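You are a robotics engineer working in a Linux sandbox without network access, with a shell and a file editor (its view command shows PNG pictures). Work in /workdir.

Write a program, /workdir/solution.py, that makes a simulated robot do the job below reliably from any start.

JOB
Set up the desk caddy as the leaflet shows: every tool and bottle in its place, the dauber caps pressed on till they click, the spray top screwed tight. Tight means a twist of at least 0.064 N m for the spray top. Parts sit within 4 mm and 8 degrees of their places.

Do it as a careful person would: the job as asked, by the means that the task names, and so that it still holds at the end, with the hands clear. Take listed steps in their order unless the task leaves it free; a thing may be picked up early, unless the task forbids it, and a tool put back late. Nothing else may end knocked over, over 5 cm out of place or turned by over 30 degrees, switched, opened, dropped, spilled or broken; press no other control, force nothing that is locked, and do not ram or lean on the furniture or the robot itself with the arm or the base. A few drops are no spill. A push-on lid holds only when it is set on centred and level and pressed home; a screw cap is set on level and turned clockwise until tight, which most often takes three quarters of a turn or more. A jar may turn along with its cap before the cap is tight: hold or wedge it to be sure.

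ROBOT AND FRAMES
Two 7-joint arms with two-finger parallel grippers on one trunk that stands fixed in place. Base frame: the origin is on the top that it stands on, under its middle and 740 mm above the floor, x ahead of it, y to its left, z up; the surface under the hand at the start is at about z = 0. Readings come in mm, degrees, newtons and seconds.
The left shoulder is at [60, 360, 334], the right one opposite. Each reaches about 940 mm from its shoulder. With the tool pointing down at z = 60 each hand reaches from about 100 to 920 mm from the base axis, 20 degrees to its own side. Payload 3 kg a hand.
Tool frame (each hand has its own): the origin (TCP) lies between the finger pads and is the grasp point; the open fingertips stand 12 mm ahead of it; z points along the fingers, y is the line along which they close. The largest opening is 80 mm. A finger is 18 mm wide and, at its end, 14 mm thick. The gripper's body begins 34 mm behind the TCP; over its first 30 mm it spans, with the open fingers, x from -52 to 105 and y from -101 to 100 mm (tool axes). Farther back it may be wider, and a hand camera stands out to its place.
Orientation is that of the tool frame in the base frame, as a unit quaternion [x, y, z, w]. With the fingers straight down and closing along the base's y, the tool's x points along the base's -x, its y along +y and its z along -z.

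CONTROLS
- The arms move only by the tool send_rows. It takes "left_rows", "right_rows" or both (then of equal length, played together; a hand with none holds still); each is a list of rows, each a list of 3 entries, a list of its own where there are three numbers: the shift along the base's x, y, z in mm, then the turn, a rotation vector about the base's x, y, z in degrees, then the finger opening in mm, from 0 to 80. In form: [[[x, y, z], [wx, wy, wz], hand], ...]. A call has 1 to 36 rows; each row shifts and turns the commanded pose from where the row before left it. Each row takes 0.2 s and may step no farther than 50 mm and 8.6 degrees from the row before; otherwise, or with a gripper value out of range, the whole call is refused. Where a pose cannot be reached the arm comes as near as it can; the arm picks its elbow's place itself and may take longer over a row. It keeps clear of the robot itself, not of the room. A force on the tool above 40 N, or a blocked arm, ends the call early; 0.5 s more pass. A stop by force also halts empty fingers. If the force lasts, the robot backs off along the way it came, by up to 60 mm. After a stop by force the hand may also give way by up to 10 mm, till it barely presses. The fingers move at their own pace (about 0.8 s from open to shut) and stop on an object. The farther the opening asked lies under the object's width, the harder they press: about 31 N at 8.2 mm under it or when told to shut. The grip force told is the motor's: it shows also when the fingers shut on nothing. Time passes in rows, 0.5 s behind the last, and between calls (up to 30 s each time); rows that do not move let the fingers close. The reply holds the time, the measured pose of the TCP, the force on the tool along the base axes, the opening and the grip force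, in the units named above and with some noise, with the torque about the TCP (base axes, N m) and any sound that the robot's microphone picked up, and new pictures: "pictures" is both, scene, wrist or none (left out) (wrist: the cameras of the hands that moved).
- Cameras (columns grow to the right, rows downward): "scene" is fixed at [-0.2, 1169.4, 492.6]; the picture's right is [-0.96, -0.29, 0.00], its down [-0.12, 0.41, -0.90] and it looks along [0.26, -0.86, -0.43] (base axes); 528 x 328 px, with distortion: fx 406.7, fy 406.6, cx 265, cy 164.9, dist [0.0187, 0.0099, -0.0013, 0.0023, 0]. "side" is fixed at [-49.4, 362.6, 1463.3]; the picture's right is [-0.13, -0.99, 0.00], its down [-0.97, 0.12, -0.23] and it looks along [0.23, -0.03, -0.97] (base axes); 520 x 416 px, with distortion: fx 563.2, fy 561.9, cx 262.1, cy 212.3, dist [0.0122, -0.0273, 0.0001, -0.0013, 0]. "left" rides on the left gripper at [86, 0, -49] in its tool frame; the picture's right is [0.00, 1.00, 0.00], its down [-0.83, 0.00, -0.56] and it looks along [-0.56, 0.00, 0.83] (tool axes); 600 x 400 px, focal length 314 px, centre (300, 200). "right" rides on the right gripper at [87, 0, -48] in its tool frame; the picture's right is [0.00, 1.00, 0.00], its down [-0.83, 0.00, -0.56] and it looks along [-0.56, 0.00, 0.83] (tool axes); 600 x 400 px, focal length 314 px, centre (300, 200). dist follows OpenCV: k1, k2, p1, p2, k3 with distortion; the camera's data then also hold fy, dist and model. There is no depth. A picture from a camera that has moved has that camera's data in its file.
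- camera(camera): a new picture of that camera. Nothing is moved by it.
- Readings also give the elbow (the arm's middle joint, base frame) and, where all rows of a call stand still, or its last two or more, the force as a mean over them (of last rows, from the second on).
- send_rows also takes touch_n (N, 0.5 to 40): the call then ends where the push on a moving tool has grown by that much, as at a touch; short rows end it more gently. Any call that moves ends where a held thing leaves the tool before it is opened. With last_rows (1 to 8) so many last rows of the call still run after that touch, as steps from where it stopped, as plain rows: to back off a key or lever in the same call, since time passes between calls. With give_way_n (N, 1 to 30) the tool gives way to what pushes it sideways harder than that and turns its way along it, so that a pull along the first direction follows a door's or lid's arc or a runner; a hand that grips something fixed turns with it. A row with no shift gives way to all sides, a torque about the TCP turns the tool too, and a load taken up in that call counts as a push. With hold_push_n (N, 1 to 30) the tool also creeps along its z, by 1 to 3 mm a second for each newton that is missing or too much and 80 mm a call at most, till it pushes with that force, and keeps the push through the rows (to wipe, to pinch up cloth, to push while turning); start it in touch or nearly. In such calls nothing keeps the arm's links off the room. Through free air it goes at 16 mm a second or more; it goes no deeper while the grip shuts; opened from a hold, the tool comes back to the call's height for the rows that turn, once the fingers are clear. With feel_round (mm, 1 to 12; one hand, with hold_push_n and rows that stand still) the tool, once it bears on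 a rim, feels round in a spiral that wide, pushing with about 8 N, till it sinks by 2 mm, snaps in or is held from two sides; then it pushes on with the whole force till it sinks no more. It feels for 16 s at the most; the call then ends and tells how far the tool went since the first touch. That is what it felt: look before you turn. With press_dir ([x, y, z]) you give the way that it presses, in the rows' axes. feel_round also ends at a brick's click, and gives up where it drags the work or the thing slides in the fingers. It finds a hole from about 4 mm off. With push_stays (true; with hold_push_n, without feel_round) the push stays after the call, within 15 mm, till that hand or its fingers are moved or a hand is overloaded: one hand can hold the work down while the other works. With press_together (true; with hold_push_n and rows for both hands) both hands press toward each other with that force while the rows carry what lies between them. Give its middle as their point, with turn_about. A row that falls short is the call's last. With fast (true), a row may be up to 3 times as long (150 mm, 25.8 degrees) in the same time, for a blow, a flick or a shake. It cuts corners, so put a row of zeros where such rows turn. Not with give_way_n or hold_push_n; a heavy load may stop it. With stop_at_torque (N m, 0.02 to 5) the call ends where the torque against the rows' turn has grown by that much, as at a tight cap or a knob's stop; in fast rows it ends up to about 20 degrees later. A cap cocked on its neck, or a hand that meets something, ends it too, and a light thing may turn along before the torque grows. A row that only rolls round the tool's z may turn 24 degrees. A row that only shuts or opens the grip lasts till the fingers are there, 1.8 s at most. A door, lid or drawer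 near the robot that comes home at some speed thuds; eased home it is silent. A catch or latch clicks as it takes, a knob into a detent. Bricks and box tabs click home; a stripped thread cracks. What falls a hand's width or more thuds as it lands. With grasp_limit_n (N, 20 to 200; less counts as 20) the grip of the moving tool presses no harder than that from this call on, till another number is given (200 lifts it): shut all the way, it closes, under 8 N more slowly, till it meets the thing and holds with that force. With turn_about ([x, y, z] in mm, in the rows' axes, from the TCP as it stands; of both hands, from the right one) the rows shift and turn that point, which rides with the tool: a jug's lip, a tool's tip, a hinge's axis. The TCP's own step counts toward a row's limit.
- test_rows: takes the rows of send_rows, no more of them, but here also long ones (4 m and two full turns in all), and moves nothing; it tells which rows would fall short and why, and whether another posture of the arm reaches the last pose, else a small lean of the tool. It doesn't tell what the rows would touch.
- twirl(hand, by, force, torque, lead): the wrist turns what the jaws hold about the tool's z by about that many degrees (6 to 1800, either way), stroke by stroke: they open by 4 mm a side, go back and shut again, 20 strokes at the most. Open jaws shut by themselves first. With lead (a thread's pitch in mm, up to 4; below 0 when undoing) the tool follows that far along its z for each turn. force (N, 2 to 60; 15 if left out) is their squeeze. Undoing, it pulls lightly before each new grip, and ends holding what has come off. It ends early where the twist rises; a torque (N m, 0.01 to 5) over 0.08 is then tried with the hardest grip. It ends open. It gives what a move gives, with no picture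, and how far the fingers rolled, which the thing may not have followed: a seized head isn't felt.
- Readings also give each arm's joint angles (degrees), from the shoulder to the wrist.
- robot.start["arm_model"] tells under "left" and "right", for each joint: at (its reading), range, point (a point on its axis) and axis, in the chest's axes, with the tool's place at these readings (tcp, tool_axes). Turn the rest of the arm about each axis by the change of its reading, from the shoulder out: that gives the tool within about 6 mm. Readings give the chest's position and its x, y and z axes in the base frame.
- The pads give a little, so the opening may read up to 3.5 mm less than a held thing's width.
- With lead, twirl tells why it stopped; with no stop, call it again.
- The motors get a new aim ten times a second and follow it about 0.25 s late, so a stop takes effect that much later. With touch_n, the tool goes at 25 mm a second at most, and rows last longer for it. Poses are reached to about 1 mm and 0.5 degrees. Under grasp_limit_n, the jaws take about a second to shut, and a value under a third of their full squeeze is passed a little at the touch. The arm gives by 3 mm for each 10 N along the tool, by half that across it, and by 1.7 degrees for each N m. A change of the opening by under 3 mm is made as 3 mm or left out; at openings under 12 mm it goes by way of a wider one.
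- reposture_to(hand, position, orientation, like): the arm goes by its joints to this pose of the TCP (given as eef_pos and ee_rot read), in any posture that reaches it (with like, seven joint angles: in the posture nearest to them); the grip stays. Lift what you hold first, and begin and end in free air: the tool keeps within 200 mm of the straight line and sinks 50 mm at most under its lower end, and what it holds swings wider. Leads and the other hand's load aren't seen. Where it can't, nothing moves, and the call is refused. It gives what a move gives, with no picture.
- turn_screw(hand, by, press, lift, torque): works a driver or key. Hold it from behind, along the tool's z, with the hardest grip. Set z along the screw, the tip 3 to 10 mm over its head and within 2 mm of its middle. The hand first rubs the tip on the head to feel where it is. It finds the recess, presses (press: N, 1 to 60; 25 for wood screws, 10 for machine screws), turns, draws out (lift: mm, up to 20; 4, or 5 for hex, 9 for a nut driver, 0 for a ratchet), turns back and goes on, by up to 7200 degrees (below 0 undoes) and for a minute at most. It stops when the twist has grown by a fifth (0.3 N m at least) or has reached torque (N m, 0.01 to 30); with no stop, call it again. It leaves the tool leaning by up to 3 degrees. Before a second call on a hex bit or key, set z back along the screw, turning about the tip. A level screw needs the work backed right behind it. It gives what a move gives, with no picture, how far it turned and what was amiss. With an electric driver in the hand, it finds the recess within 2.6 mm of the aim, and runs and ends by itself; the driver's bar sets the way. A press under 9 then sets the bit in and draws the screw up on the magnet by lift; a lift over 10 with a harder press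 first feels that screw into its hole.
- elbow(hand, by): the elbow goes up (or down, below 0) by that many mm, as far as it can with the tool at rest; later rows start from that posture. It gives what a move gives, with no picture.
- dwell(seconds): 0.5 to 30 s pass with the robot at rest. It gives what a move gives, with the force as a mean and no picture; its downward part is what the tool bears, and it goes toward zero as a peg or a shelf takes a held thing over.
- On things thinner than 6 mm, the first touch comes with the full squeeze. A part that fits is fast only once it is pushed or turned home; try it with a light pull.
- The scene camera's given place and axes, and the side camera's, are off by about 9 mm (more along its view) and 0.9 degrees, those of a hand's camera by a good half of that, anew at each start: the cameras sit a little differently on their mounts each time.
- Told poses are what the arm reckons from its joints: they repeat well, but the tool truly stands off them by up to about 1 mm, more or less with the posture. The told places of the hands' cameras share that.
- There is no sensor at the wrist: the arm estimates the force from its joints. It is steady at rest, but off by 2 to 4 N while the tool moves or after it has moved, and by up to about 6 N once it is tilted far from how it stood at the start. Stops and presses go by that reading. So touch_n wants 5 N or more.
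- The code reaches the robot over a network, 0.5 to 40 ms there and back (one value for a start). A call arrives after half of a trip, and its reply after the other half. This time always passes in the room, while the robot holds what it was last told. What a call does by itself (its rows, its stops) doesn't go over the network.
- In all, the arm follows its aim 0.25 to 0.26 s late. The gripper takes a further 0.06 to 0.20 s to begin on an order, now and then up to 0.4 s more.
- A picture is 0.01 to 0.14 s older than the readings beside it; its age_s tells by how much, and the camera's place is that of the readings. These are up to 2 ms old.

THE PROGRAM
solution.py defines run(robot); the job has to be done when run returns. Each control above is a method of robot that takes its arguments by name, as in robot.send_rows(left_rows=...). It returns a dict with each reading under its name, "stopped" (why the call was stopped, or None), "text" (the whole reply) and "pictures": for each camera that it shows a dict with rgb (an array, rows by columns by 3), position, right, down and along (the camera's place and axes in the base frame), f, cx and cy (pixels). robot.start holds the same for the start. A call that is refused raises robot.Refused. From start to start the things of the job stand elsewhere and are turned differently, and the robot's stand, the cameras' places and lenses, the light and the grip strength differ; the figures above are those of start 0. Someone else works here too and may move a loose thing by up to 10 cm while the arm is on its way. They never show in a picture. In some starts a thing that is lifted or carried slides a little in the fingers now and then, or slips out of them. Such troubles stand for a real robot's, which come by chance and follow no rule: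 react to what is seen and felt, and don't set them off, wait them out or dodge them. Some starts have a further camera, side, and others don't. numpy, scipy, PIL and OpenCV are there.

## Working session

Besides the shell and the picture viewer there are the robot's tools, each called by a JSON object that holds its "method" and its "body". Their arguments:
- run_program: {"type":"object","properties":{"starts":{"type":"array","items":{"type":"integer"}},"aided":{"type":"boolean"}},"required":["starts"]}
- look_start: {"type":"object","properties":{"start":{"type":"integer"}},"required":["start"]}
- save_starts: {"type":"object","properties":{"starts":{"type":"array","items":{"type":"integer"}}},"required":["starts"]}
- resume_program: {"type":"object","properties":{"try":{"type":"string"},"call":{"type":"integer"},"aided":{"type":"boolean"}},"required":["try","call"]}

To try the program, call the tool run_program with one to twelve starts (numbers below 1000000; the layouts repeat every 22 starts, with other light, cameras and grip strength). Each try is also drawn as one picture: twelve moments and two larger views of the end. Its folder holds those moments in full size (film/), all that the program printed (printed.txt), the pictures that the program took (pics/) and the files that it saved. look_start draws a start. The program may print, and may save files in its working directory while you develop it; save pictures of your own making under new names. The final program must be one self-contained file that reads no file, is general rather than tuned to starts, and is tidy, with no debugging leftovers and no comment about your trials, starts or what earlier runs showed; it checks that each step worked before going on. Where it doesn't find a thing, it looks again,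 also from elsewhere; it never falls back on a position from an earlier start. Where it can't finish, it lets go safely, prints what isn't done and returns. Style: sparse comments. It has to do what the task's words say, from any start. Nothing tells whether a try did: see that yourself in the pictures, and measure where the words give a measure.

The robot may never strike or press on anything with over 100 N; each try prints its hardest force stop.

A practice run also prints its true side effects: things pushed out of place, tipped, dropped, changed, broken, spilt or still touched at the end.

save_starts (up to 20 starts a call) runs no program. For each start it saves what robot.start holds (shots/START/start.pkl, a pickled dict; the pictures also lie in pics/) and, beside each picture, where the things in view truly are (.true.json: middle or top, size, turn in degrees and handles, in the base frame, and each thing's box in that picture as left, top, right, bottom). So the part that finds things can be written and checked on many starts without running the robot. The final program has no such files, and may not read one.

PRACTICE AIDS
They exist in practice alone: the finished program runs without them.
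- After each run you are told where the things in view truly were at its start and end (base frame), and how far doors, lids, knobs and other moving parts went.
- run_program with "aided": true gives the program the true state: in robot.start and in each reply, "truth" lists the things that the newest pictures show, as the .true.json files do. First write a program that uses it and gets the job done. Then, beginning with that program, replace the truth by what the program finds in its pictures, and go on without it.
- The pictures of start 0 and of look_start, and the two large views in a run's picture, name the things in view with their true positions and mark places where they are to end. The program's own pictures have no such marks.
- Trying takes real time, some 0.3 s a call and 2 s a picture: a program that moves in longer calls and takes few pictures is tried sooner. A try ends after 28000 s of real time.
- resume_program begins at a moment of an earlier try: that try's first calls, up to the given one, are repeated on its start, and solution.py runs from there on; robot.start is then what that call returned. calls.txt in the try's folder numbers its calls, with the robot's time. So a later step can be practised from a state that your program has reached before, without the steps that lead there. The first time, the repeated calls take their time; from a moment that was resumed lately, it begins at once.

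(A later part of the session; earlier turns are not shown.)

```bash
cd /workdir && cat src/60_plan.py
```

```text
# ---------------------------------------------------------------- planning

Pick = namedtuple("Pick", "cost arm grip stations")

TOOLS = (*CUP_HOLES, "ruler", "creaser")
# heights at which a thing may be gripped, the best first, and headings of the hand
HOLDS = {
    **{name: ((55, 63, 48), (0,)) for name in DAUBERS},
    "spritz bottle": ((51, 57, 80, 75, 42), (0,)), "mister": ((66, 76, 54), (0,)), "scrubber": ((46, 39), (0,)),
    "dome brush": ((38,), (0,)), "cap": ((14, 9.5), (0,)), "spray top": ((13.5, 8), (0,)),
    "cup": ((62, 52), (*range(-60, 61, 20), *range(120, 241, 20))), "divider": ((68, 56), (0,)),
    "glue pen": ((88, 94, 102, 108, 60, 45, 37), (0,)), "detail brush": ((88, 94, 102, 60, 45, 37), (0,)),
    "mop brush": ((88, 94, 104, 116, 70, 50, 37), (0,)), "ruler": ((80, 60, 120, 134, 42, 24), (90, 270, 0, 180)),
    "creaser": ((80, 60, 100, 106, 42, 24), (90, 270, 0, 180)),
}
# how far from upright a thing rights itself when it is let go
RIGHTING = {"spray top": 28, "cap": 28}
REST_COST, LAY_COST, PASS_COST, PINCH_COST = 12.0, 34.0, 9.0, 15.0
MEETING_GAP, HOVER, FAR_COST = 120, 24, 2.0
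BARE = Relief(np.zeros(GRID_SIZE, np.float32))


def make_grip(shape, pose, cost):
    """The grip with the tool at this pose in the thing's frame, or None if the hand doesn't fit round it there."""
    points = pose.inv()(shape.points[::3])
    x, y, z = abs(points[:, 0]), abs(points[:, 1]), points[:, 2]
    pads = (x < 9) & (z > -6) & (z < 12)
    if not pads.any() or within(PALM, points[z < -30], 3).any():
        return None
    width = 2 * y[pads].max()
    touched = shape.points[::3][pads & (2 * y > width - 1.2)]
    if np.ptp(touched[:, 2]) < 4 or (2 * y[(x < 11) & (z < 0)] > width + 2).any():
        return None
    return grip_at(shape, pose, width, cost)


@cache
def grips_of(kind):
    shape, (heights, spins) = SHAPES[kind], HOLDS[kind]
    shifts = [(0, 0, 0), (0, 4, 1), (0, 8, 3)]
    if shape.height < 40:
        shifts += [(aside, back, price + 4) for _, back, price in shifts for aside in (-5, 5)]
    grips = []
    for (rank, height), spin, lean in product(enumerate(heights), spins, np.arange(-90, 91, 7.5)):
        for aside, back, price in shifts + [(0, 11, 8)] * int(abs(lean) == 90):
            pose = Pose(UP * height, tool_axes(spin, lean)).nudged((aside, 0, -back, 0, 0, 0))
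            price += rank / 3 + abs(lean) / (60 if kind in TOOLS else 18) + 1.5 * bool(lean % 15) + (spin % 90 > 0)
            grips.append(make_grip(shape, pose, price))
    return sorted(filter(None, grips), key=lambda grip: grip.cost)


def spins_of(thing):
    """The turns about its own axis that leave a thing as it was."""
    return rz(np.arange(0, 360, 15.0 if thing.shape.order == 0 else 180.0 if thing.kind == "divider" else 360.0))


def levelled(thing, pose):
    """The same pose, with a round thing spun so that its x lies level."""
    if thing.shape.order or pose.tilt() < 20:
        return pose
    return Pose(pose.p, rz(heading(pose.R[:, 2]) + 90) @ rx(pose.tilt()))


def hover_over(thing, pose, grip):
    """How far the hand has to rise from a grip for its fingertips to be above the thing."""
    return float(np.clip(pose(thing.shape.corners)[:, 2].max() + 20 - pose(grip.pose.p)[2], 20, 60))


def alike(p, R, tool):
    return (norm(p - tool.p) < 20) & ((R * tool.R).sum((-1, -2)) > 2.86)


def ball_gaps(a, b, mine, theirs):
    gaps = norm(a[:, mine, None] - b[:, None, theirs]) - BALL_RADII[mine, None] - BALL_RADII[theirs]
    return gaps.min((1, 2))


def own_gap(balls, relief):
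    """The gap between an arm's links and its own base or what stands on the desk."""
    gap = ball_gaps(balls, balls, BALL_LINKS >= 5, BALL_LINKS <= 2) - 12
    for size, margin in ((BALL_RADII < 50, 54), (BALL_RADII >= 50, 66)):
        k = size & (BALL_LINKS >= 4) & ~IN_HAND
        gap = np.minimum(gap, (balls[:, k, 2] - 0.9 * BALL_RADII[k] - relief.height(balls[:, k], margin)).min(1))
    return gap


def hands_fit(one, other):
    """Whether two hands can have these grips at once, and come and go."""
    if one.pose.R[:, 2] @ other.pose.R[:, 2] < -0.75 or norm(backed(one.pose, 220).p - backed(other.pose, 220).p) < 328:
        return False
    for a, b in ((one, other), (other, one)):
        cloud = (a.pose.inv() @ b.pose)(np.vstack([PALM_CLOUD, finger_cloud(b.opening)])[::2])
        if within(np.vstack([PALM, finger_boxes(a.opening)]), cloud, 14).any():
            return False
    return True


class Planner:
    def __init__(self, world, arms):
        self.world, self.arms = world, arms
        self.barred = []

    def other(self, arm):
        return next(other for other in self.arms if other is not arm)

    def free_arms(self):
        return [arm for arm in self.arms if not arm.held]

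    def room(self, p, R, opening, relief):
        """The price of the narrowest gap between the hand at each pose and what stands around."""
        cost, k = np.full(len(p), np.inf), np.flatnonzero(R[:, 2, 2] < 0.1)
        axes, origin = R.transpose(0, 2, 1).astype(np.float32), p[:, None].astype(np.float32)
        for margin, price in ((2, 8), (4, 3), (8, 1), (14, 0)):
            for cloud, side, above in ((finger_cloud(opening), margin, 0.3 + margin / 20), (PALM_CLOUD, margin + 4, margin + 2)):
                points = cloud @ axes[k] + origin[k]
                k = k[(points[..., 2] - relief.height(points, side) > above).all(1)]
            cost[k] = price
        return cost

    def gap_between(self, arm, balls, beside, hands_meet=False):
        """The gap to the other arm in this posture."""
        theirs, every = self.other(arm).chain.balls(beside[None]), BALL_LINKS >= 0
        return np.minimum(ball_gaps(balls, theirs, (BALL_LINKS >= 3) & ~IN_HAND, every),
                          ball_gaps(balls, theirs, IN_HAND, ~IN_HAND if hands_meet else every))

    def crowding(self, arm, balls, beside, hands_meet=False):
        gap = self.gap_between(arm, balls, beside, hands_meet)
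        return np.where(gap > 18, np.maximum(0, 65 - gap) / 8 + 8 * (gap < 42), np.inf)

    def strain(self, arm, q, relief, beside=None, hands_meet=False):
        """The price of each posture for being near a joint's end, the room or the other arm, parked if not beside it."""
        other, balls = self.other(arm), arm.chain.balls(q)
        slack, gap = arm.chain.slack(q), own_gap(balls, relief)
        cost = self.crowding(arm, balls, other.berth.posture if beside is None else beside, hands_meet)
        k = np.flatnonzero((cost > FAR_COST) & (beside is None))
        cost[k] = np.minimum(cost[k], FAR_COST + self.crowding(arm, balls[k], other.far_berth.posture))
        cost += np.maximum(0, 20 - slack) / 6 + np.maximum(0, 40 - gap) / 12 + np.maximum(0, 15 - gap) / 2
        cost += abs(q[:, 2]) / 150 + np.maximum(0, abs(q[:, 4]) - 100) / 20
        return np.where((slack > 2) & (gap > 5), cost, np.inf)

    def stations(self, arm, p, R, opening, relief, rise, cost=0.0, beside=None):
        """Those of the tool's poses that the arm can take and rise from, by their index, the best first."""
        cost = cost + self.room(p, R, opening, relief)
        for barred_arm, tool in self.barred:
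            cost[(barred_arm is arm) & alike(p, R, tool)] = np.inf
        k = np.flatnonzero(np.isfinite(cost) & (norm(p - 150 * R[:, :, 2] - arm.chain.shoulder) < 830))
        if not len(k):
            return {}
        q, ok = arm.chain.postures(p[k], R[k])
        k, q = np.repeat(k, ok.sum(1)), q[ok]
        if not len(k):
            return {}
        high, ok = arm.chain.solve(q, p[k] + rise * UP, R[k], 5)
        strain = np.maximum(*(self.strain(arm, v, relief, beside) for v in (q, high))) + np.where(ok, 0, np.inf)
        best = {}
        for i in np.argsort(cost[k] + strain):
            if np.isfinite(strain[i]):
                best.setdefault(k[i], Station(cost[k[i]] + strain[i], Pose(p[k[i]], R[k[i]]), q[i], strain[i]))
        return best

    def stations_for(self, arm, thing, pose, grip, relief, rise, level=False):
        R = pose.R @ spins_of(thing)
        p, R = pose.p + R @ grip.pose.p, R @ grip.pose.R
        cost = np.where(abs(R[:, 2, 1]) > 0.3, np.inf, 6 * abs(R[:, 2, 1])) if level else 0.0
        return list(self.stations(arm, p, R, grip.opening, relief, rise, cost).values())

    def viewpoints(self, arm, target, distances, taken=(), alone=True):
        """Stations from which the hand's camera looks at a point, unlike the views already taken.

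        distances: the best and the farthest. If the arm isn't alone, it looks past the other from the side."""
        other, u = self.other(arm), DICE.uniform(-1, 1, (500, 5))
        R = tool_axes(180 * u[:, 0], 28 + 60 * u[:, 1])
        aside = u[:, 2:4] ** 3 * (0.25, 0.4)
        ray = np.einsum("nij,nj->ni", R @ EYE.R, unit(np.c_[aside, np.ones(len(u))]))
        far = np.interp(u[:, 4] ** 2, (0, 1), distances)
        eye, slant = target - far[:, None] * ray, np.degrees(np.arccos(-ray[:, 2]))
        cost = abs(slant - (0 if alone else 50)) / 25 + (far - distances[0]) / 60 + 4 * norm(aside)
        for view in taken:
            cost += 6 * np.exp(-(norm(ray - unit(target - view.pose.p)) / 0.55) ** 2)
        relief = self.world.relief(other.held)
        cost += 6 * relief.hides(np.tile(target + 15 * UP, (len(u), 1)), eye)
        if not alone:
            offsets = other.chain.balls(other.posture[None])[0] - target
            along = np.clip(-ray @ offsets.T, 0, far[:, None])
            gap = (norm(offsets + along[..., None] * ray[:, None]) - BALL_RADII).min(1)
            cost += np.where(gap > 0, np.maximum(0, 40 - gap) / 10, np.inf)
        relief, beside = Relief(relief.widened[0] + 25), None if alone else other.posture
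        return list(self.stations(arm, eye - R @ EYE.p, R, 80, relief, 10, cost, beside).values())

    def press_points(self, arm, top):
        """Stations with the shut fingertips on a point."""
        yaw, lean = (v.ravel() for v in np.meshgrid(np.arange(0, 360, 15.0), (0.0, 15.0, -15.0, 30.0, -30.0)))
        R = tool_axes(yaw, lean)
        p = top - np.einsum("nij,nj->ni", R, np.c_[-9 * np.sign(lean), 0 * lean, 12 + 0 * lean])
        return list(self.stations(arm, p + 3 * UP, R, 0, self.world.relief(), 20, abs(lean) / 4).values())

    def push_points(self, arm, thing, shift):
        """Stations with the shut fingertips behind a thing, from which they can push it along by this shift."""
        way, points = unit(shift), thing.pose(thing.shape.points[::5])
        points = points[np.argsort(-points[:, 2])]
        ups = 2.5, min(14, np.ptp(points[:, 2]) / 2)
        spin, lean, up = (v.ravel() for v in np.meshgrid(np.arange(0, 360, 30.0), np.arange(-45, 46, 7.5), ups))
        R = tool_axes(heading(way) + spin, lean)
        fingers, p = finger_cloud(0) @ R.transpose(0, 2, 1), thing.centre - 8 * R[:, :, 2]
        p[:, 2] = points[-1, 2] + up - fingers[..., 2].min(1)
        fingers += p[:, None]
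        rear = np.interp(3 - fingers[..., 2], -points[:, 2], np.minimum.accumulate(points @ way), left=np.inf)
        p -= way * ((fingers @ way - rear).max(1, keepdims=True) + 6)
        others, cost = self.world.relief(thing), abs(lean) / 15 + 2.0 * (spin % 90 > 0) + up / 10
        cost += np.max([self.room(p + share * shift, R, 0, others) for share in (0.25, 0.5, 0.75)], 0)
        ends = self.stations(arm, p + shift, R, 0, others, 40, cost)
        cost = np.array([ends[k].cost if k in ends else np.inf for k in range(len(p))])
        return list(self.stations(arm, p, R, 0, self.world.relief(), 40, cost).values())

    def meeting(self, giver, grip, taken, back):
        """Stations in the air for a hand-over, each that far back along its fingers, or None."""
        taker, relief = self.other(giver), self.world.relief(giver.held)
        a, b = grip.pose.R[:, 2], taken.pose.R[:, 2]
        own = np.c_[unit(np.cross(a + b, a - b)), unit(b - a), unit(a + b)]
        u = DICE.uniform(-1, 1, (240, 6))
        R = rz(90 * (giver.side - 1) + 50 * u[:, 0]) @ ry(60 * u[:, 1]) @ rx(25 * u[:, 2]) @ DOWN @ own.T
        p = (430, 0, 290) + (90, 130, 90) * u[:, 3:] - R @ (grip.pose.p + taken.pose.p) / 2
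        load = giver.held.shape.points[::60] @ R.transpose(0, 2, 1) + p[:, None]
        cost = np.where((load[..., 2] > relief.height(load, 24) + 50).all(1), u[:, 5], np.inf)
        ends = []
        for arm, tool in ((giver, grip.pose), (taker, taken.pose)):
            ends.append(self.stations(arm, p + R @ tool.p, R @ tool.R, 80, relief, 10, cost))
            cost = np.where(np.isin(np.arange(len(p)), list(ends[0])), 0, np.inf)
        for k in sorted(ends[1], key=lambda k: ends[0][k].cost + ends[1][k].cost)[:20]:
            pair = []
            for arm, mine, theirs in ((giver, ends[0][k], ends[1][k]), (taker, ends[1][k], ends[0][k])):
                tool = backed(mine.tool, back)
                q, ok = arm.chain.solve(mine.posture[None], tool.p[None], tool.R[None], 8)
                strain = self.strain(arm, np.vstack([mine.posture, q]), relief, theirs.posture, True).max()
                if ok[0] and strain < 4 and not any(x is arm and norm(t.p - tool.p) < 8 for x, t in self.barred):
                    pair.append(Station(0.0, tool, q[0], 0.0))
            if len(pair) == 2:
                return pair
        return None


class Errand:
    """The ways of bringing one thing to its seat: straight, from hand to hand, or with a rest on the desk.

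    Without a seat, the thing only goes to a free spot."""

    def __init__(self, planner, thing, seat=None, relief=None):
        self.planner, self.thing, self.seat = planner, thing, seat
        self.relief = relief or planner.world.relief(thing)
        self.grips = grips_of(thing.kind)
        self.known = {}

    def recall(self, key, work):
            self.known[key] = work()

    def seatings(self, arm, grip):
        askew = grip.pose.R[2, 2] > -0.98 or norm(grip.pose.p[:2]) > 3
        if not self.seat or (self.thing.kind == "spray top" and askew):
            return []
        return self.recall((arm.name, grip), lambda: self.planner.stations_for(
            arm, self.thing, self.seat, grip, self.relief, SEATS[self.thing.name].depth + HOVER))

    def seating_cost(self, arm, grip):
        stations = self.seatings(arm, grip)
        return stations[0].cost if stations else np.inf

    def takers(self, arm, relayed=False):
        """The grips that this arm can take the thing over with, to seat it or to hand it back, with their cost."""
        def priced():
            if relayed:
                grips = [grip for grip in self.grips if grip.cost < 3.6 and abs(grip.pose.R[2, 2]) < 0.1]
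                costs = [self.passing_cost(arm, grip, False) for grip in grips]
            else:
                grips = [grip for grip in self.grips if grip.cost < 5.5]
                costs = [self.seating_cost(arm, grip) for grip in grips]
            pairs = [(grip.cost + cost, grip) for grip, cost in zip(grips, costs) if np.isfinite(cost)]
            return sorted(pairs, key=lambda pair: pair[0])[:60]

        return self.recall((arm.name, relayed), priced)

    def passes(self, arm, grip, relays=True):
        """Grips for the other hand to take the thing over with, the best first."""
        for relayed in (False, True)[:1 + relays] if self.seat and self.thing.kind in TOOLS else ():
            for (cost, taker), spin in product(self.takers(self.planner.other(arm), relayed), spins_of(self.thing)[::3]):
                turned = taker._replace(pose=Pose(R=spin) @ taker.pose)
                if hands_fit(grip, turned):
                    yield cost + PASS_COST, turned

    def passing_cost(self, arm, grip, relays=True):
        return next(self.passes(arm, grip, relays), (np.inf,))[0]

    def rest_poses(self):
        """Poses over the origin in which the thing may be put down, with their cost and the pose that it ends in."""
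        shape, slant = self.thing.shape, RIGHTING.get(self.thing.kind, 0)
        poses = [(REST_COST if tilt == 0 else LAY_COST, shape.resting(tilt), shape.resting(tilt)) for tilt in shape.rests]
        poses += [(REST_COST + tilt / 10, shape.resting(tilt), shape.resting(0)) for tilt in (slant / 2, slant) if slant]
        poses += [(cost + 3, pose.raised(15), end) for cost, pose, end in poses if self.thing.kind in TOOLS]
        return [] if self.thing.kind == "divider" else sorted(poses, key=lambda pose: pose[0])

    def rest_choices(self, grip):
        choices = []
        for cost, pose, end in self.rest_poses():
            R = pose.R @ spins_of(self.thing)
            p, R = pose.p + R @ grip.pose.p, R @ grip.pose.R
            room = self.planner.room(p, R, grip.opening, BARE) + np.where(abs(R[:, 2, 1]) > 0.3, np.inf, 0)
            if np.isfinite(room).any():
                choices.append((cost + room.min(), pose, end))
        return sorted(choices, key=lambda choice: choice[0])

    def resting_cost(self, grip):
        return min((choice[0] for choice in self.rest_choices(grip)), default=np.inf)

    def freedom(self):
        """How far each cell of the desk is from the nearest other thing."""
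        return cv2.distanceTransform((self.relief.widened[0] == 0).astype(np.uint8), cv2.DIST_L2, 3) * CELL

    def free_spots(self):
        """Places on the desk with room around them, the best first."""
        spots = np.mgrid[160:560:20, -600:800:20, 0:1].reshape(3, -1).T.astype(float)
        room = self.freedom()[cells(spots)] - self.thing.shape.reach
        way = norm(spots - self.thing.centre * (1, 1, 0)) + norm(spots - self.planner.world["caddy"].pose.p)
        cost = np.where(room > 20, np.maximum(0, 110 - room) / 10 + way / 300, np.inf)
        while np.isfinite(cost).any():
            spot = spots[cost.argmin()]
            yield spot
            cost[norm(spots - spot) < 70] = np.inf

    def rest(self, arm, grip):
        """Stations for putting the thing down so that it can go on from there, with its pose then, or None."""
        options = []
        for (_, pose, end), spot in product(self.rest_choices(grip)[:2], islice(self.free_spots(), 10)):
            for yaw in (0,) if pose.tilt() < 1 and not self.thing.shape.order else range(0, 360, 45):
                at = flat_pose(*spot, yaw)
                stations = self.planner.stations_for(arm, self.thing, at @ pose, grip, self.relief, 40, True)
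                if stations:
                    options.append((stations[0].cost + len(options) / 6, stations, at @ pose, at @ end))
            if len(options) > 30:
                break
        best = np.inf, None
        for cost, stations, pose, end in sorted(options, key=lambda option: option[0])[:12]:
            if cost + 2 < best[0]:
                cost += min(self.pick(end, end.tilt() > 20).cost, 200) if self.seat else 0
                best = min(best, (cost, (stations, pose)), key=lambda option: option[0])
        return best[1]

    def pick_stations(self, arm, pose, grip):
        return self.planner.stations_for(arm, self.thing, pose, grip, self.relief, hover_over(self.thing, pose, grip), True)

    def pick(self, supposed=None, relays=True):
        """The arm, the grip and the stations with which the best whole way begins, from its pose or a supposed one."""
        pose = levelled(self.thing, supposed or self.thing.pose)
        best, options = Pick(np.inf, None, None, []), []
        for grip, arm in product(self.grips, self.planner.arms if supposed else self.planner.free_arms()):
            cost = grip.cost + 0.7 * arm.parked
            stations = self.pick_stations(arm, pose, grip) if cost < best.cost - 1 else None
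            if stations:
                options.append(Pick(cost + stations[0].cost, arm, grip, stations))
                onward = self.seating_cost(arm, grip) if self.seat else self.resting_cost(grip) - REST_COST
                best = min(best, options[-1]._replace(cost=options[-1].cost + onward), key=lambda pick: pick.cost)
        for option in sorted(options, key=lambda pick: pick.cost)[:60] if relays and self.seat else ():
            if option.cost + PASS_COST + 3 < best.cost:
                onward = min(self.resting_cost(option.grip), self.passing_cost(option.arm, option.grip))
                best = min(best, option._replace(cost=option.cost + onward), key=lambda pick: pick.cost)
        return best

    def reaching_cost(self, enough=np.inf):
        """The cost of the best grip on the thing where it is, or of the first that is good enough."""
        pose, best = levelled(self.thing, self.thing.pose), np.inf
        for grip, arm in product(self.grips, self.planner.arms):
            if best >= enough and grip.cost < best:
                best = min([best, *(grip.cost + station.cost for station in self.pick_stations(arm, pose, grip)[:1])])
        return best

    def pinch(self):
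        """A loose grip from any side, as low as the hand gets, enough to lift a small thing out of a corner."""
        thing, u, best = self.thing, DICE.uniform(-1, 1, (12000, 5)), Pick(np.inf, None, None, [])
        if thing.shape.height > 40:
            return best
        R = tool_axes(180 * u[:, 0], 60 * u[:, 1]) @ rx(12 * u[:, 2] ** 3)
        p = thing.centre + 14 * u[:, 3:4] * unit(R[:, :, 0] * (1, 1, 0))
        hand = np.vstack([PALM_CLOUD, finger_cloud(46)]) @ R.transpose(0, 2, 1).astype("f") + p[:, None].astype("f")
        p[:, 2] += np.maximum(0, (self.relief.height(hand, 6) - hand[..., 2]).max(1) + 4.2) + 4 * u[:, 4] ** 4
        x, y, z = np.moveaxis((thing.pose(thing.shape.points[::6]) - p[:, None]) @ R, -1, 0)
        p += R[:, :, 1] * (y.max(1) + y.min(1))[:, None] / 2
        missed = np.ptp(y, axis=1) - np.ptp(y * ((abs(x) < 8) & (z < 9)), axis=1)
        cost = np.where(missed < 8, PINCH_COST + missed + abs(u[:, 3]), np.inf)
        for arm in self.planner.free_arms():
            stations = list(self.planner.stations(arm, p, R, 46, self.relief, 30, cost).values())
            if stations and stations[0].cost < best.cost:
                best = Pick(stations[0].cost, arm, Grip(thing.pose.inv() @ stations[0].tool, 25, 46, 0.0, 14), stations)
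        return best

    def shove(self):
        """An arm, its stations and the shift that push the thing to where a hand gets at it, or None."""
        thing, free, options = self.thing, self.freedom(), []
        points = thing.pose(thing.shape.points[::10])
        for way, length in product(rz(np.arange(0, 360, 15.0))[:, :, 0], (40, 80, 120)):
            swept = points + way * np.linspace(8, length + 15, 12)[:, None, None]
            if (swept[..., 2] > self.relief.height(swept) - 1.5).all():
                rolls = norm(np.cross(way, thing.pose.R[:, 2])) * (thing.pose.tilt() > 20 and not thing.shape.order)
                options.append((4 * rolls + length / 40 - min(free[cells(swept[-1])].min(), 60) / 15, length * way))
        for (_, shift), arm in product(sorted(options, key=lambda option: option[0]), self.planner.free_arms()):
            stations = self.planner.push_points(arm, thing, shift)
            if stations and self.pick(thing.pose.shifted(shift - 7 * unit(shift))).arm:
                return arm, stations, shift
        return None
```

```bash
cd /workdir && cat src/70_pilot.py src/75_lookout.py
```

```text
# ---------------------------------------------------------------- getting about

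Route = namedtuple("Route", "cost station rise swings sink")
# the room that a way by the joints keeps: to a joint's end, the arm's base, the other arm and the things
AMPLE = np.array([6.0, 20, 50, 24])


class Router:
    """Finds ways for one arm from where it is."""

    def __init__(self, planner, arm, opening):
        self.planner, self.arm, self.beside = planner, arm, planner.other(arm).posture
        self.relief, self.cloud = planner.world.relief(arm.held), arm.cloud(opening)[::2]
        self.rises = self.perches(arm.pose, arm.posture)

    def low_routes(self, stations, hover):
        """Ways by rows, no higher than need be."""
        arm, cloud, relief = self.arm, self.cloud, self.relief
        start, share = arm.pose, np.linspace(0, 1, 13)
        routes, paths = [], []
        for station in stations:
            goal = station.tool
            short = twist(goal.R @ start.R.T)
            for sweep in (short, short - 360 * np.sign(short)):
                if abs(sweep) > 300:
                    continue
                R = rz(sweep * share) @ rotmat(share[:, None] * rotvec(rz(-sweep) @ goal.R @ start.R.T)) @ start.R
                around = cloud @ R.transpose(0, 2, 1)
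                for bulge in (0, 90, 200, -90):
                    p = start.p + share[:, None] * (goal.raised(hover).p - start.p)
                    p[:, 0] += bulge * np.sin(np.pi * share)
                    needs = [((relief.height(around + p[:, None], margin) - around[..., 2]).max() + 22, price)
                             for margin, price in ((24, 0), (8, 2), (4, 5))]
                    price, cruise = min((price + need / 60, need) for need, price in needs)
                    if cruise < 480:
                        p[:, 2] = np.maximum(p[:, 2], cruise)
                        cost = station.cost - station.strain + price + abs(sweep) / 150 + abs(bulge) / 120
                        across = [Pose(*pose) for pose in zip(p, R)]
                        routes.append(Route(cost, station, [across[0], *across, across[-1], goal.raised(hover)], (), ()))
                        paths.append([start.towards(across[0], 0.5), *across,
                                      *(across[-1].towards(goal, s) for s in (0.35, 0.7, 1))])
        if not routes:
            return []
        q, strain = np.tile(arm.posture, (len(routes), 1)), []
        for poses in zip(*paths):
            q, ok = arm.chain.solve(q, np.array([a.p for a in poses]), np.array([a.R for a in poses]), 4)
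            strain.append(self.planner.strain(arm, q, relief, self.beside) + np.where(ok, 0, np.inf))
        strain = 0.7 * strain[-1] + 0.3 * np.max(strain, 0)
        return [route._replace(cost=route.cost + s) for route, s in zip(routes, strain) if np.isfinite(s)]

    def leeway(self, q):
        """The room that each posture leaves, as in AMPLE."""
        chain, hand, k = self.arm.chain, np.full(len(q), -np.inf), np.arange(len(q))
        (p, R), balls = chain.tool(q), chain.balls(q)
        points = self.cloud @ R.transpose(0, 2, 1).astype(np.float32) + p[:, None].astype(np.float32)
        for margin in (24, 14, 8, 4, 0):
            k = k[hand[k] < margin]
            above = (points[k, :, 2] - self.relief.height(points[k], margin)).min(1)
            hand[k] = np.maximum(hand[k], np.minimum(margin, 0.6 * above))
        gaps = own_gap(balls, self.relief), self.planner.gap_between(self.arm, balls, self.beside)
        return np.minimum(AMPLE, np.c_[(chain.slack(q), *gaps, hand)])

    def perches(self, pose, posture):
        """The poses and postures straight above this one that leave the hand most room."""
        tools, q = [pose], posture[None]
        for z in np.arange(pose.p[2] + 25, 430, 25):
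            higher, ok = self.arm.chain.solve(q[-1:], pose.at_height(z).p[None], pose.R[None], 4)
            if not ok[0]:
                break
            tools, q = [*tools, pose.at_height(z)], np.vstack([q, higher])
        room = self.leeway(q)
        reached = np.logical_and.accumulate((room > np.minimum(room[0], AMPLE * 0.6) - 1)[:, :3].all(1))
        best = np.flatnonzero(reached & (room[:, 3] >= room[reached, 3].max()))
        return [(tools[k], q[k]) for k in best[::-2] if all(apart(q[k], bad) > 60 for bad in self.arm.refused) or k == 0]

    def passage(self, ends):
        """A test of straight ways by the joints. Near the ends it puts up with as little room as these have."""
        least, up = self.leeway(ends) - AMPLE / 20, self.arm.pose.R[2]
        level = min(0.6, (self.arm.chain.tool(ends)[1][:, 2] @ up).min() - 0.3) if self.arm.held else -2
        refused = np.reshape(self.arm.refused, (-1, 7))

        def free(q):
            far = apart(q[:, None], ends)
            need = np.minimum(AMPLE, (least + AMPLE * np.maximum(0, far - 40)[..., None] / 400).min(1))
            shunned = (apart(q[:, None], refused) < np.minimum(far.min(1, keepdims=True), 250)).any(1)
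            return (self.leeway(q) >= need).all(1) & (self.arm.chain.tool(q)[1][:, 2] @ up > level) & ~shunned

        def clear(a, b):
            a, b = np.broadcast_arrays(a, b)
            ok, pieces = free(b), 2
            while (k := np.flatnonzero(ok & (apart(a, b) > 10 * pieces))).size:
                shares = np.arange(1, pieces, 2)[:, None, None] / pieces
                ok[k] = free((a[k] + shares * (b - a)[k]).reshape(-1, 7)).reshape(-1, len(k)).all(0)
                pieces *= 2
            return ok

        return clear

    def search(self, starts, goals, clear):
        """Grows ways at random from both ends till two of them meet; gives the postures on it, or None."""
        chain, trees = self.arm.chain, [[[q] for q in ends] for ends in (starts, goals)]
        for side in (0, 1) * 25:
            tips, others = (np.array([way[-1] for way in trees[k]]) for k in (side, 1 - side))
            u = DICE.random((3, 90, 1))
            aims = starts[0] + (1.4 * u[0] - 0.2) * (goals[0] - starts[0])
            raised = aims * (1, 0, 0, 0, 0, 0, 1) + (0, -20, 0, 135, 0, 65, 0) + np.outer(aims[:, 2], (0.7, 0, 0, 0, 0, 0, 0))
            aims += np.sqrt(u[1]) * (raised - aims) + DICE.normal(0, 25, aims.shape)
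            k = apart(aims[:, None], tips).argmin(1)
            k[::2] = DICE.integers(len(tips), size=45)
            aims[::2] = tips[k[::2]] + DICE.normal(0, 40, (45, 7))
            aims = np.clip(aims, chain.low + (8, 8, 8, 30, 8, 8, 8), chain.high - 8) - tips[k]
            new = tips[k] + aims * np.minimum(1, 30 * 40 ** u[2] / apart(aims, 0)[:, None])
            ways = [[*trees[side][i], q] for i, q, ok in zip(k, new, clear(tips[k], new)) if ok]
            if ways:
                new = np.array([way[-1] for way in ways])
                k = (apart(new[:, None], others) * DICE.uniform(1, 1.5, (len(new), len(others)))).argmin(1)
                whole = [way + trees[1 - side][i][::-1] for way, i, ok in zip(ways, k, clear(new, others[k])) if ok]
                if whole:
                    return np.array(min(whole, key=lambda way: apart(np.diff(way, axis=0), 0).sum()))[::1 - 2 * side]
                trees[side] += ways
        return None

    def high_route(self, station, hover, searching):
        """A way by the joints, above everything, which ends in the station's own posture."""
        above = station.tool.raised(hover)
        q = self.arm.chain.solve(station.posture[None], above.p[None], above.R[None], 5)[0][0]
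        sinks = self.perches(above, q)
        if not self.rises or not sinks:
            return None
        starts, goals = (np.array([q for _, q in perches]) for perches in (self.rises, sinks))
        clear = self.passage(np.vstack([starts, goals]))
        pairs = sorted(product(self.rises, sinks), key=lambda pair: sum(abs(tool.p[2] - 250) for tool, _ in pair))
        pairs = np.array([(a, b) for (_, a), (_, b) in pairs])
        way = next(iter(pairs[clear(pairs[:, 0], pairs[:, 1])]), None)
        way = self.search(starts, goals, clear) if way is None and searching else way
        if way is None:
            return None
        rise, stops = self.rises[apart(starts, way[0]).argmin()][0], []
        while len(way) > 1:
            skip = 1 + np.flatnonzero(clear(way[:1], way[1:])).max(initial=0)
            stops, way = stops + self.arm.chain.hops(way[0], way[skip]), way[skip:]
        return Route(station.cost + (10 if self.arm.held else 4) + len(stops), station, [rise], stops, [above])

    def routes(self, stations, hover, by_rows, by_joints):
        now = self.arm.pose.R
        near = sorted(stations, key=lambda s: s.cost + norm(rotvec(s.tool.R @ now.T)) / 120)
        routes = self.low_routes(near[:by_rows * (5 if by_joints else 30)], hover)
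        for station in stations[:3 * by_joints]:
            if station.cost + 5 < min((route.cost for route in routes), default=np.inf):
                routes += filter(None, [self.high_route(station, hover, not routes)])
        return sorted(routes, key=lambda route: route.cost)


class Pilot:
    def __init__(self, planner):
        self.planner = planner

    def park(self, arm, far=False):
        berth = arm.far_berth if far else arm.berth
        if abs(arm.posture - berth.posture).max() > 15:
            self.travel(arm, [berth], alone=False, by_rows=False)

    def make_way(self, arm, stations):
        """Parks the other arm, and this one first if that is needed for it."""
        other = self.planner.other(arm)
        balls = arm.chain.balls(np.array([arm.posture, *(station.posture for station in stations[:2])]))
        near, far = (self.planner.crowding(arm, balls, berth.posture) for berth in (other.berth, other.far_berth))
        for order in ([], [arm]):
            with suppress(NoWay):
                for first in order:
                    self.park(first)
                return self.park(other, far=(near > far + FAR_COST).any())

    def travel(self, arm, stations, hover=0.0, opening=None, alone=True, by_rows=True):
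        """Takes the hand to hover over the best of these stations that it finds a way to, and gives that station."""
        if alone and stations:
            self.make_way(arm, stations)
        arm.refused.clear()
        for ways in ((by_rows, True), (True, False), (False, True), (True, False), (False, True), (True, True)):
            routes = Router(self.planner, arm, opening).routes(stations, hover, *ways)[:6]
            route = next((route for route in routes
                          if arm.can_glide(*route.rise, *([] if route.swings else [route.station.tool]))), None)
            failed = [route.station] if route else stations[:3 * ways[1]]
            if route:
                arm.glide(*route.rise, opening=opening)
                if not route.swings:
                    return route.station
                if not all(arm.swing(*stop, piecemeal=True) for stop in route.swings):
                    continue
                if arm.can_glide(*route.sink, route.station.tool):
                    arm.glide(*route.sink, opening=opening)
                    return route.station
            self.planner.barred += [(arm, station.tool) for station in failed]
            stations = [s for s in stations if not any(alike(s.tool.p, s.tool.R, bad.tool) for bad in failed)] or stations
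        self.planner.barred.append((arm, stations[0].tool))
        raise NoWay(f"the {arm.name} hand finds no way there")
# ---------------------------------------------------------------- looking

CERTAIN, SURE, LIKELY = 0.45, 0.38, 0.15
SURVEY = [(440, y) for y in (665, 475, 285, 95)] + [(200, y) for y in (95, 285, 475, 665)]


def around(point, by):
    return np.maximum(point[:2] - by, DESK[0]), np.minimum(point[:2] + by, DESK[1])


class Lookout:
    def __init__(self, pilot):
        self.pilot, self.planner = pilot, pilot.planner
        self.world, self.arms = self.planner.world, self.planner.arms

    def backdrop(self, arm):
        """The robot's own parts, where this arm's camera might take them for something else."""
        screens = arm.link_screens()[:17] + self.planner.other(arm).link_screens()
        return screens + [part.corners.reshape(-1, 3) for part in SHAPES["mast"].parts]

    def survey(self, scatter=0):
        """Pictures of the whole desk from above, by one arm after the other."""
        views = []
        for arm in self.arms:
            for x, y in SURVEY + DICE.uniform(-scatter, scatter, (len(SURVEY), 2)):
                for yaw in (0, -35, 35, -70):
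                    R = tool_axes(yaw * arm.side, 34)
                    tool = Pose((x, y * arm.side, 420) - R @ EYE.p, R)
                    q, ok = (v[0] for v in arm.chain.postures(tool.p[None], R[None]))
                    ok &= arm.chain.slack(q) > 4
                    if ok.any() and arm.swing(tool, q[ok.argmax()]):
                        views.append(arm.look().without(*self.backdrop(arm), edge=1))
                        break
            arm.swing(arm.berth.tool, arm.berth.posture)
        return views

    def look_at(self, point, distances, taken=(), arms=None, alone=True):
        """A new view of a point, by the free hand that has it easiest."""
        options = []
        for arm in arms or self.planner.free_arms():
            stations = self.planner.viewpoints(arm, point, distances, taken, alone)
            if stations:
                options.append((stations[0].cost + 2 * arm.parked, arm, stations))
        if not options:
            raise NoWay("there is nowhere to look from")
        _, arm, stations = min(options, key=lambda option: option[0])
        self.pilot.travel(arm, stations, opening=80, alone=alone)
        return arm.look()

    def calibrate(self, views, *slacks):
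        caddy, cameras = self.world["caddy"], [arm.camera for arm in self.arms]
        for slack in slacks:
            caddy.pose, _ = fit(caddy.shape, caddy.pose, views, (10, 10, 0, 0, 0, 5), slack=slack, cameras=cameras)
            for camera in cameras:
                place_by_fingers([view for view in views if view.camera is camera][:8])

    def take_stock(self):
        """Finds the caddy, learns on it how the cameras sit, and finds all the rest."""
        world, caddy = self.world, self.world["caddy"]
        for arm in self.arms:
            arm.glide(arm.pose.at_height(380))
        for arm in self.arms:
            arm.swing(arm.berth.tool, arm.berth.posture)
        for scatter in (0, 50):
            views = self.survey(scatter)
            if self.find_caddy(views):
                break
        else:
            raise Setback("the caddy is nowhere to be seen")
        world.map_clutter(views)
        self.find_leaflet(views)
        for arm in self.arms[::-1]:
            close = []
            for _ in range(2):
                with suppress(NoWay):
                    close.append(self.look_at(caddy.pose(UP * 30), (240, 460), close, [arm]))
            views += close
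            self.calibrate(views, 3, 1.5)
        self.find_all(views)

    def find_caddy(self, views):
        world, caddy = self.world, self.world["caddy"]
        caddy.pose, sure = world.find(caddy, views)
        if sure > LIKELY:
            self.calibrate(views, 10, 6)
            either_way = [world.settle(caddy, caddy.pose @ flat_pose(0, 0, 0, yaw), views, BARE, 14)[0] for yaw in (0, 180)]
            caddy.pose, sure = max((world.settle(caddy, pose, views, BARE) for pose in either_way), key=lambda found: found[1])
            self.calibrate(views, 6, 3, 2)
        return sure > 0.25

    def find_leaflet(self, views):
        leaflet, y = self.world["leaflet"], self.world["caddy"].pose.p[1]
        pose, sure = self.world.find(leaflet, views, ((400, y - 300), (800, y + 300)))
        if sure > 0.2:
            leaflet.pose, self.world.wall = pose, pose(leaflet.shape.corners)[:, 0].max()

    def find_all(self, views):
        world = self.world
        for name in (*STANDS, "cup", *WELLS, *CAPS, "spray top"):
            thing = world[name]
            if thing.pose is None:
                pose, sure = world.find(thing, views, shape=LOADED.get(name))
                thing.pose = pose if sure > SURE else None
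                for rider, place in STANDS.get(name, {}).items() if thing.pose else ():
                    pose, sure = world.settle(world[rider], thing.pose @ place, views, world.relief(clutter=False), 2)
                    if sure > LIKELY:
                        world[rider].pose, world[rider].host = pose, thing
        world.map_clutter(views)
        for thing in world.things.values():
            if thing.pose is not None:
                world.explain_clutter(thing)

    def sight(self, thing, views, enough=CERTAIN):
        """Tells whether the views show the thing about where it should be, and notes exactly where."""
        relief = self.world.relief(thing, clutter=False)
        pose, sure = self.world.settle(thing, thing.pose, views, relief)
        if not sure:
            # With no clear edge in sight, the colours have to tell.
            like, seen = self.world.likeness(thing, thing.pose, views, relief)
            pose, sure = thing.pose, 0.6 * like * (seen > 0.1)
        if sure > enough:
            self.world.move(thing, pose)
            thing.doubted = False
            if thing.kind == "cup" and thing.seated and abs(twist(pose.R @ self.world.seat(thing).R.T)) > 6:
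                thing.host = None
        return sure > enough

    def audit(self, view):
        """Notes what the view should show and doesn't."""
        world = self.world
        for thing in world.things.values():
            loose = thing.host is None and thing.pose is not None and all(arm.held is not thing for arm in self.arms)
            if loose and thing.name != "leaflet" and norm(thing.centre - view.pose.p) < 450:
                like, seen = world.likeness(thing, thing.pose, [view], world.relief(thing, clutter=False))
                thing.doubted |= bool(seen > 0.2 and like < LIKELY)

    def spot(self, thing, views, area):
        """Looks for a thing in the views: where it was, on its stand, or standing or lying anywhere in the area."""
        world = self.world
        if thing.pose is not None:
            if self.sight(thing, views):
                return True
            stand = thing.host if thing.host and thing.host.name in STANDS else None
            if stand and self.spot(stand, views, area) and self.sight(thing, views, LIKELY):
                return True
        best, sure = None, SURE
        for floor, tilt in product((0, 30, 20, 14, FLOOR) if thing.name in SEATS else (0,), thing.shape.rests):
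            shape = LOADED.get(thing.name) if thing.pose is None else None
            pose, surer = world.find(thing, views, area, [thing.shape.resting(tilt, floor)], shape)
            if surer > sure:
                best, sure = pose, surer + 0.03
        if thing.pose is not None and self.sight(thing, views, LIKELY if best is None else sure - 0.1):
            return True
        if best is not None:
            world.place(thing, best)
        return best is not None

    def seek(self, thing):
        """Looks for a thing from several sides where it was last or should be, then all over the desk."""
        world = self.world
        for name, load in STANDS.items():
            if thing.name in load and thing.pose is None and thing.last_place is None:
                if world[name].pose is None:
                    self.seek(world[name])
                thing.pose, thing.host = world[name].pose @ load[thing.name], world[name]
        views, near = [], thing.last_place if thing.pose is None else thing.centre
        for reach in (150, 200, 300) if near is not None else ():
            with suppress(NoWay):
                views.append(self.look_at(near * (1, 1, 0), (120 + reach, 300 + reach), views))
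            if len(views) > 1 and self.spot(thing, views, around(near, reach + thing.shape.reach)):
                for other in world.things.values():
                    if other.doubted:
                        self.sight(other, views)
                return
        for arm in self.arms:
            self.pilot.park(arm)
        if not self.spot(thing, self.survey(50), DESK):
            world.lose(thing, near)
            raise Impasse(f"the {thing.name} is nowhere to be seen")

    def check_hold(self, arm, views):
        """Measures how the thing sits in the fingers. The hand's own camera can only suspect that it has slid."""
        thing, (hold, level), own = arm.held, arm.taken, views[0].camera is arm.camera
        frame, relief = arm.pose @ level, self.world.relief(thing, *self.world.riders(thing), clutter=False)
        if own and thing.kind in TOOLS:
            return

        def fitted(pose, sigma):
            pose, support = fit(thing.shape, pose, views, sigma, frame, relief.hides, 2.0 if own else 3.0)
            return pose, support * self.world.likeness(thing, pose, views, relief)[0]

        pose, sure = fitted(arm.pose @ hold, (0.4, 0.2, 0.6, 0.3, 0.4, 0.3) if own else (2, 1.5, 2, 0.7, 1.5, 0.7))
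        slid, _ = polish(thing.shape, pose, views, (10, 0.5, 10, 0.5, 8, 0.5), frame, rounds=7, count=200)
        slid, surer = fitted(slid, (3, 0.2 if own else 1.5, 3, 0.3, 3, 0.3))
        far = norm(slid(thing.shape.corners) - pose(thing.shape.corners)).max() > 4
        arm.slid = arm.pose.inv() @ slid if far and surer > sure + (0.12 if own else 0.04) else None
        if arm.slid and (not own or arm.balks > 1):
            pose, sure, arm.taken, arm.slid = slid, surer, (arm.slid, level), None
        if sure < 0.1 and arm.width < 2:
            raise Dropped(arm)
        arm.hold, thing.pose = arm.pose.inv() @ pose, pose

    def caddy_in(self, views, held):
        """The caddy's pose as these views have it, with their cameras' errors."""
        caddy = self.world["caddy"]
        hidden = self.world.relief(held, caddy, clutter=False).hides
        views = [view.without(held.pose(held.shape.points[::5])) for view in views]
        return fit(caddy.shape, caddy.pose, views, (2, 2, 1, 0.3, 0.3, 1), hidden=hidden, slack=2.0)[0]

    def witness(self, arm):
        """Views by the other hand of what this one holds over its seat, brought in line with each other."""
        views, other = [], self.planner.other(arm)
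        other.trail.clear()
        for _ in range(3):
            with suppress(NoWay):
                if len(views) < 2:
                    view = self.look_at(arm.held.pose.p, (220, 520), views, [other], alone=False)
                    views.append(view.without(*arm.screens(), edge=3))
        other.retrace()
        for view in views[1:]:
            view.told = self.caddy_in(views[:1], arm.held) @ self.caddy_in([view], arm.held).inv() @ view.told
        return views

    def sight_seat(self, thing, views):
        """Where the held thing belongs, as these views show it, or None if they don't."""
        world, caddy = self.world, self.world["caddy"]
        host, views = world[SEATS[thing.name].host], [view.without(thing.pose(thing.shape.points[::5])) for view in views]
        if not self.sight(caddy, views, LIKELY):
            return None
        pose = self.caddy_in(views, thing)
        if host is not caddy:
            relief, sigma = world.relief(thing, host, clutter=False), (1, 1, 0.1, 0.05, 0.05, 3 * host.shape.order)
            pose = fit(host.shape, pose @ caddy.pose.inv() @ host.pose, views, sigma, hidden=relief.hides, slack=2)[0]
            like, seen = world.likeness(host, pose, views, relief)
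            if seen > 0.05 and like < LIKELY:
                return None
        seat = pose @ SEATS[thing.name].place
        return flat_pose(*seat.p, twist(seat.R))

    def inspect(self):
        """Looks the caddy over, and doubts what doesn't show in its seat."""
        world, views = self.world, []
        for _ in range(3):
            with suppress(NoWay):
                views.append(self.look_at(world["caddy"].pose(UP * 40), (280, 420), views))
        for thing in world.things.values():
            if thing.seated:
                like, seen = world.likeness(thing, thing.pose, views, world.relief(thing, clutter=False))
                thing.doubted = bool(seen > 0.1 and like < 2 * LIKELY)
```

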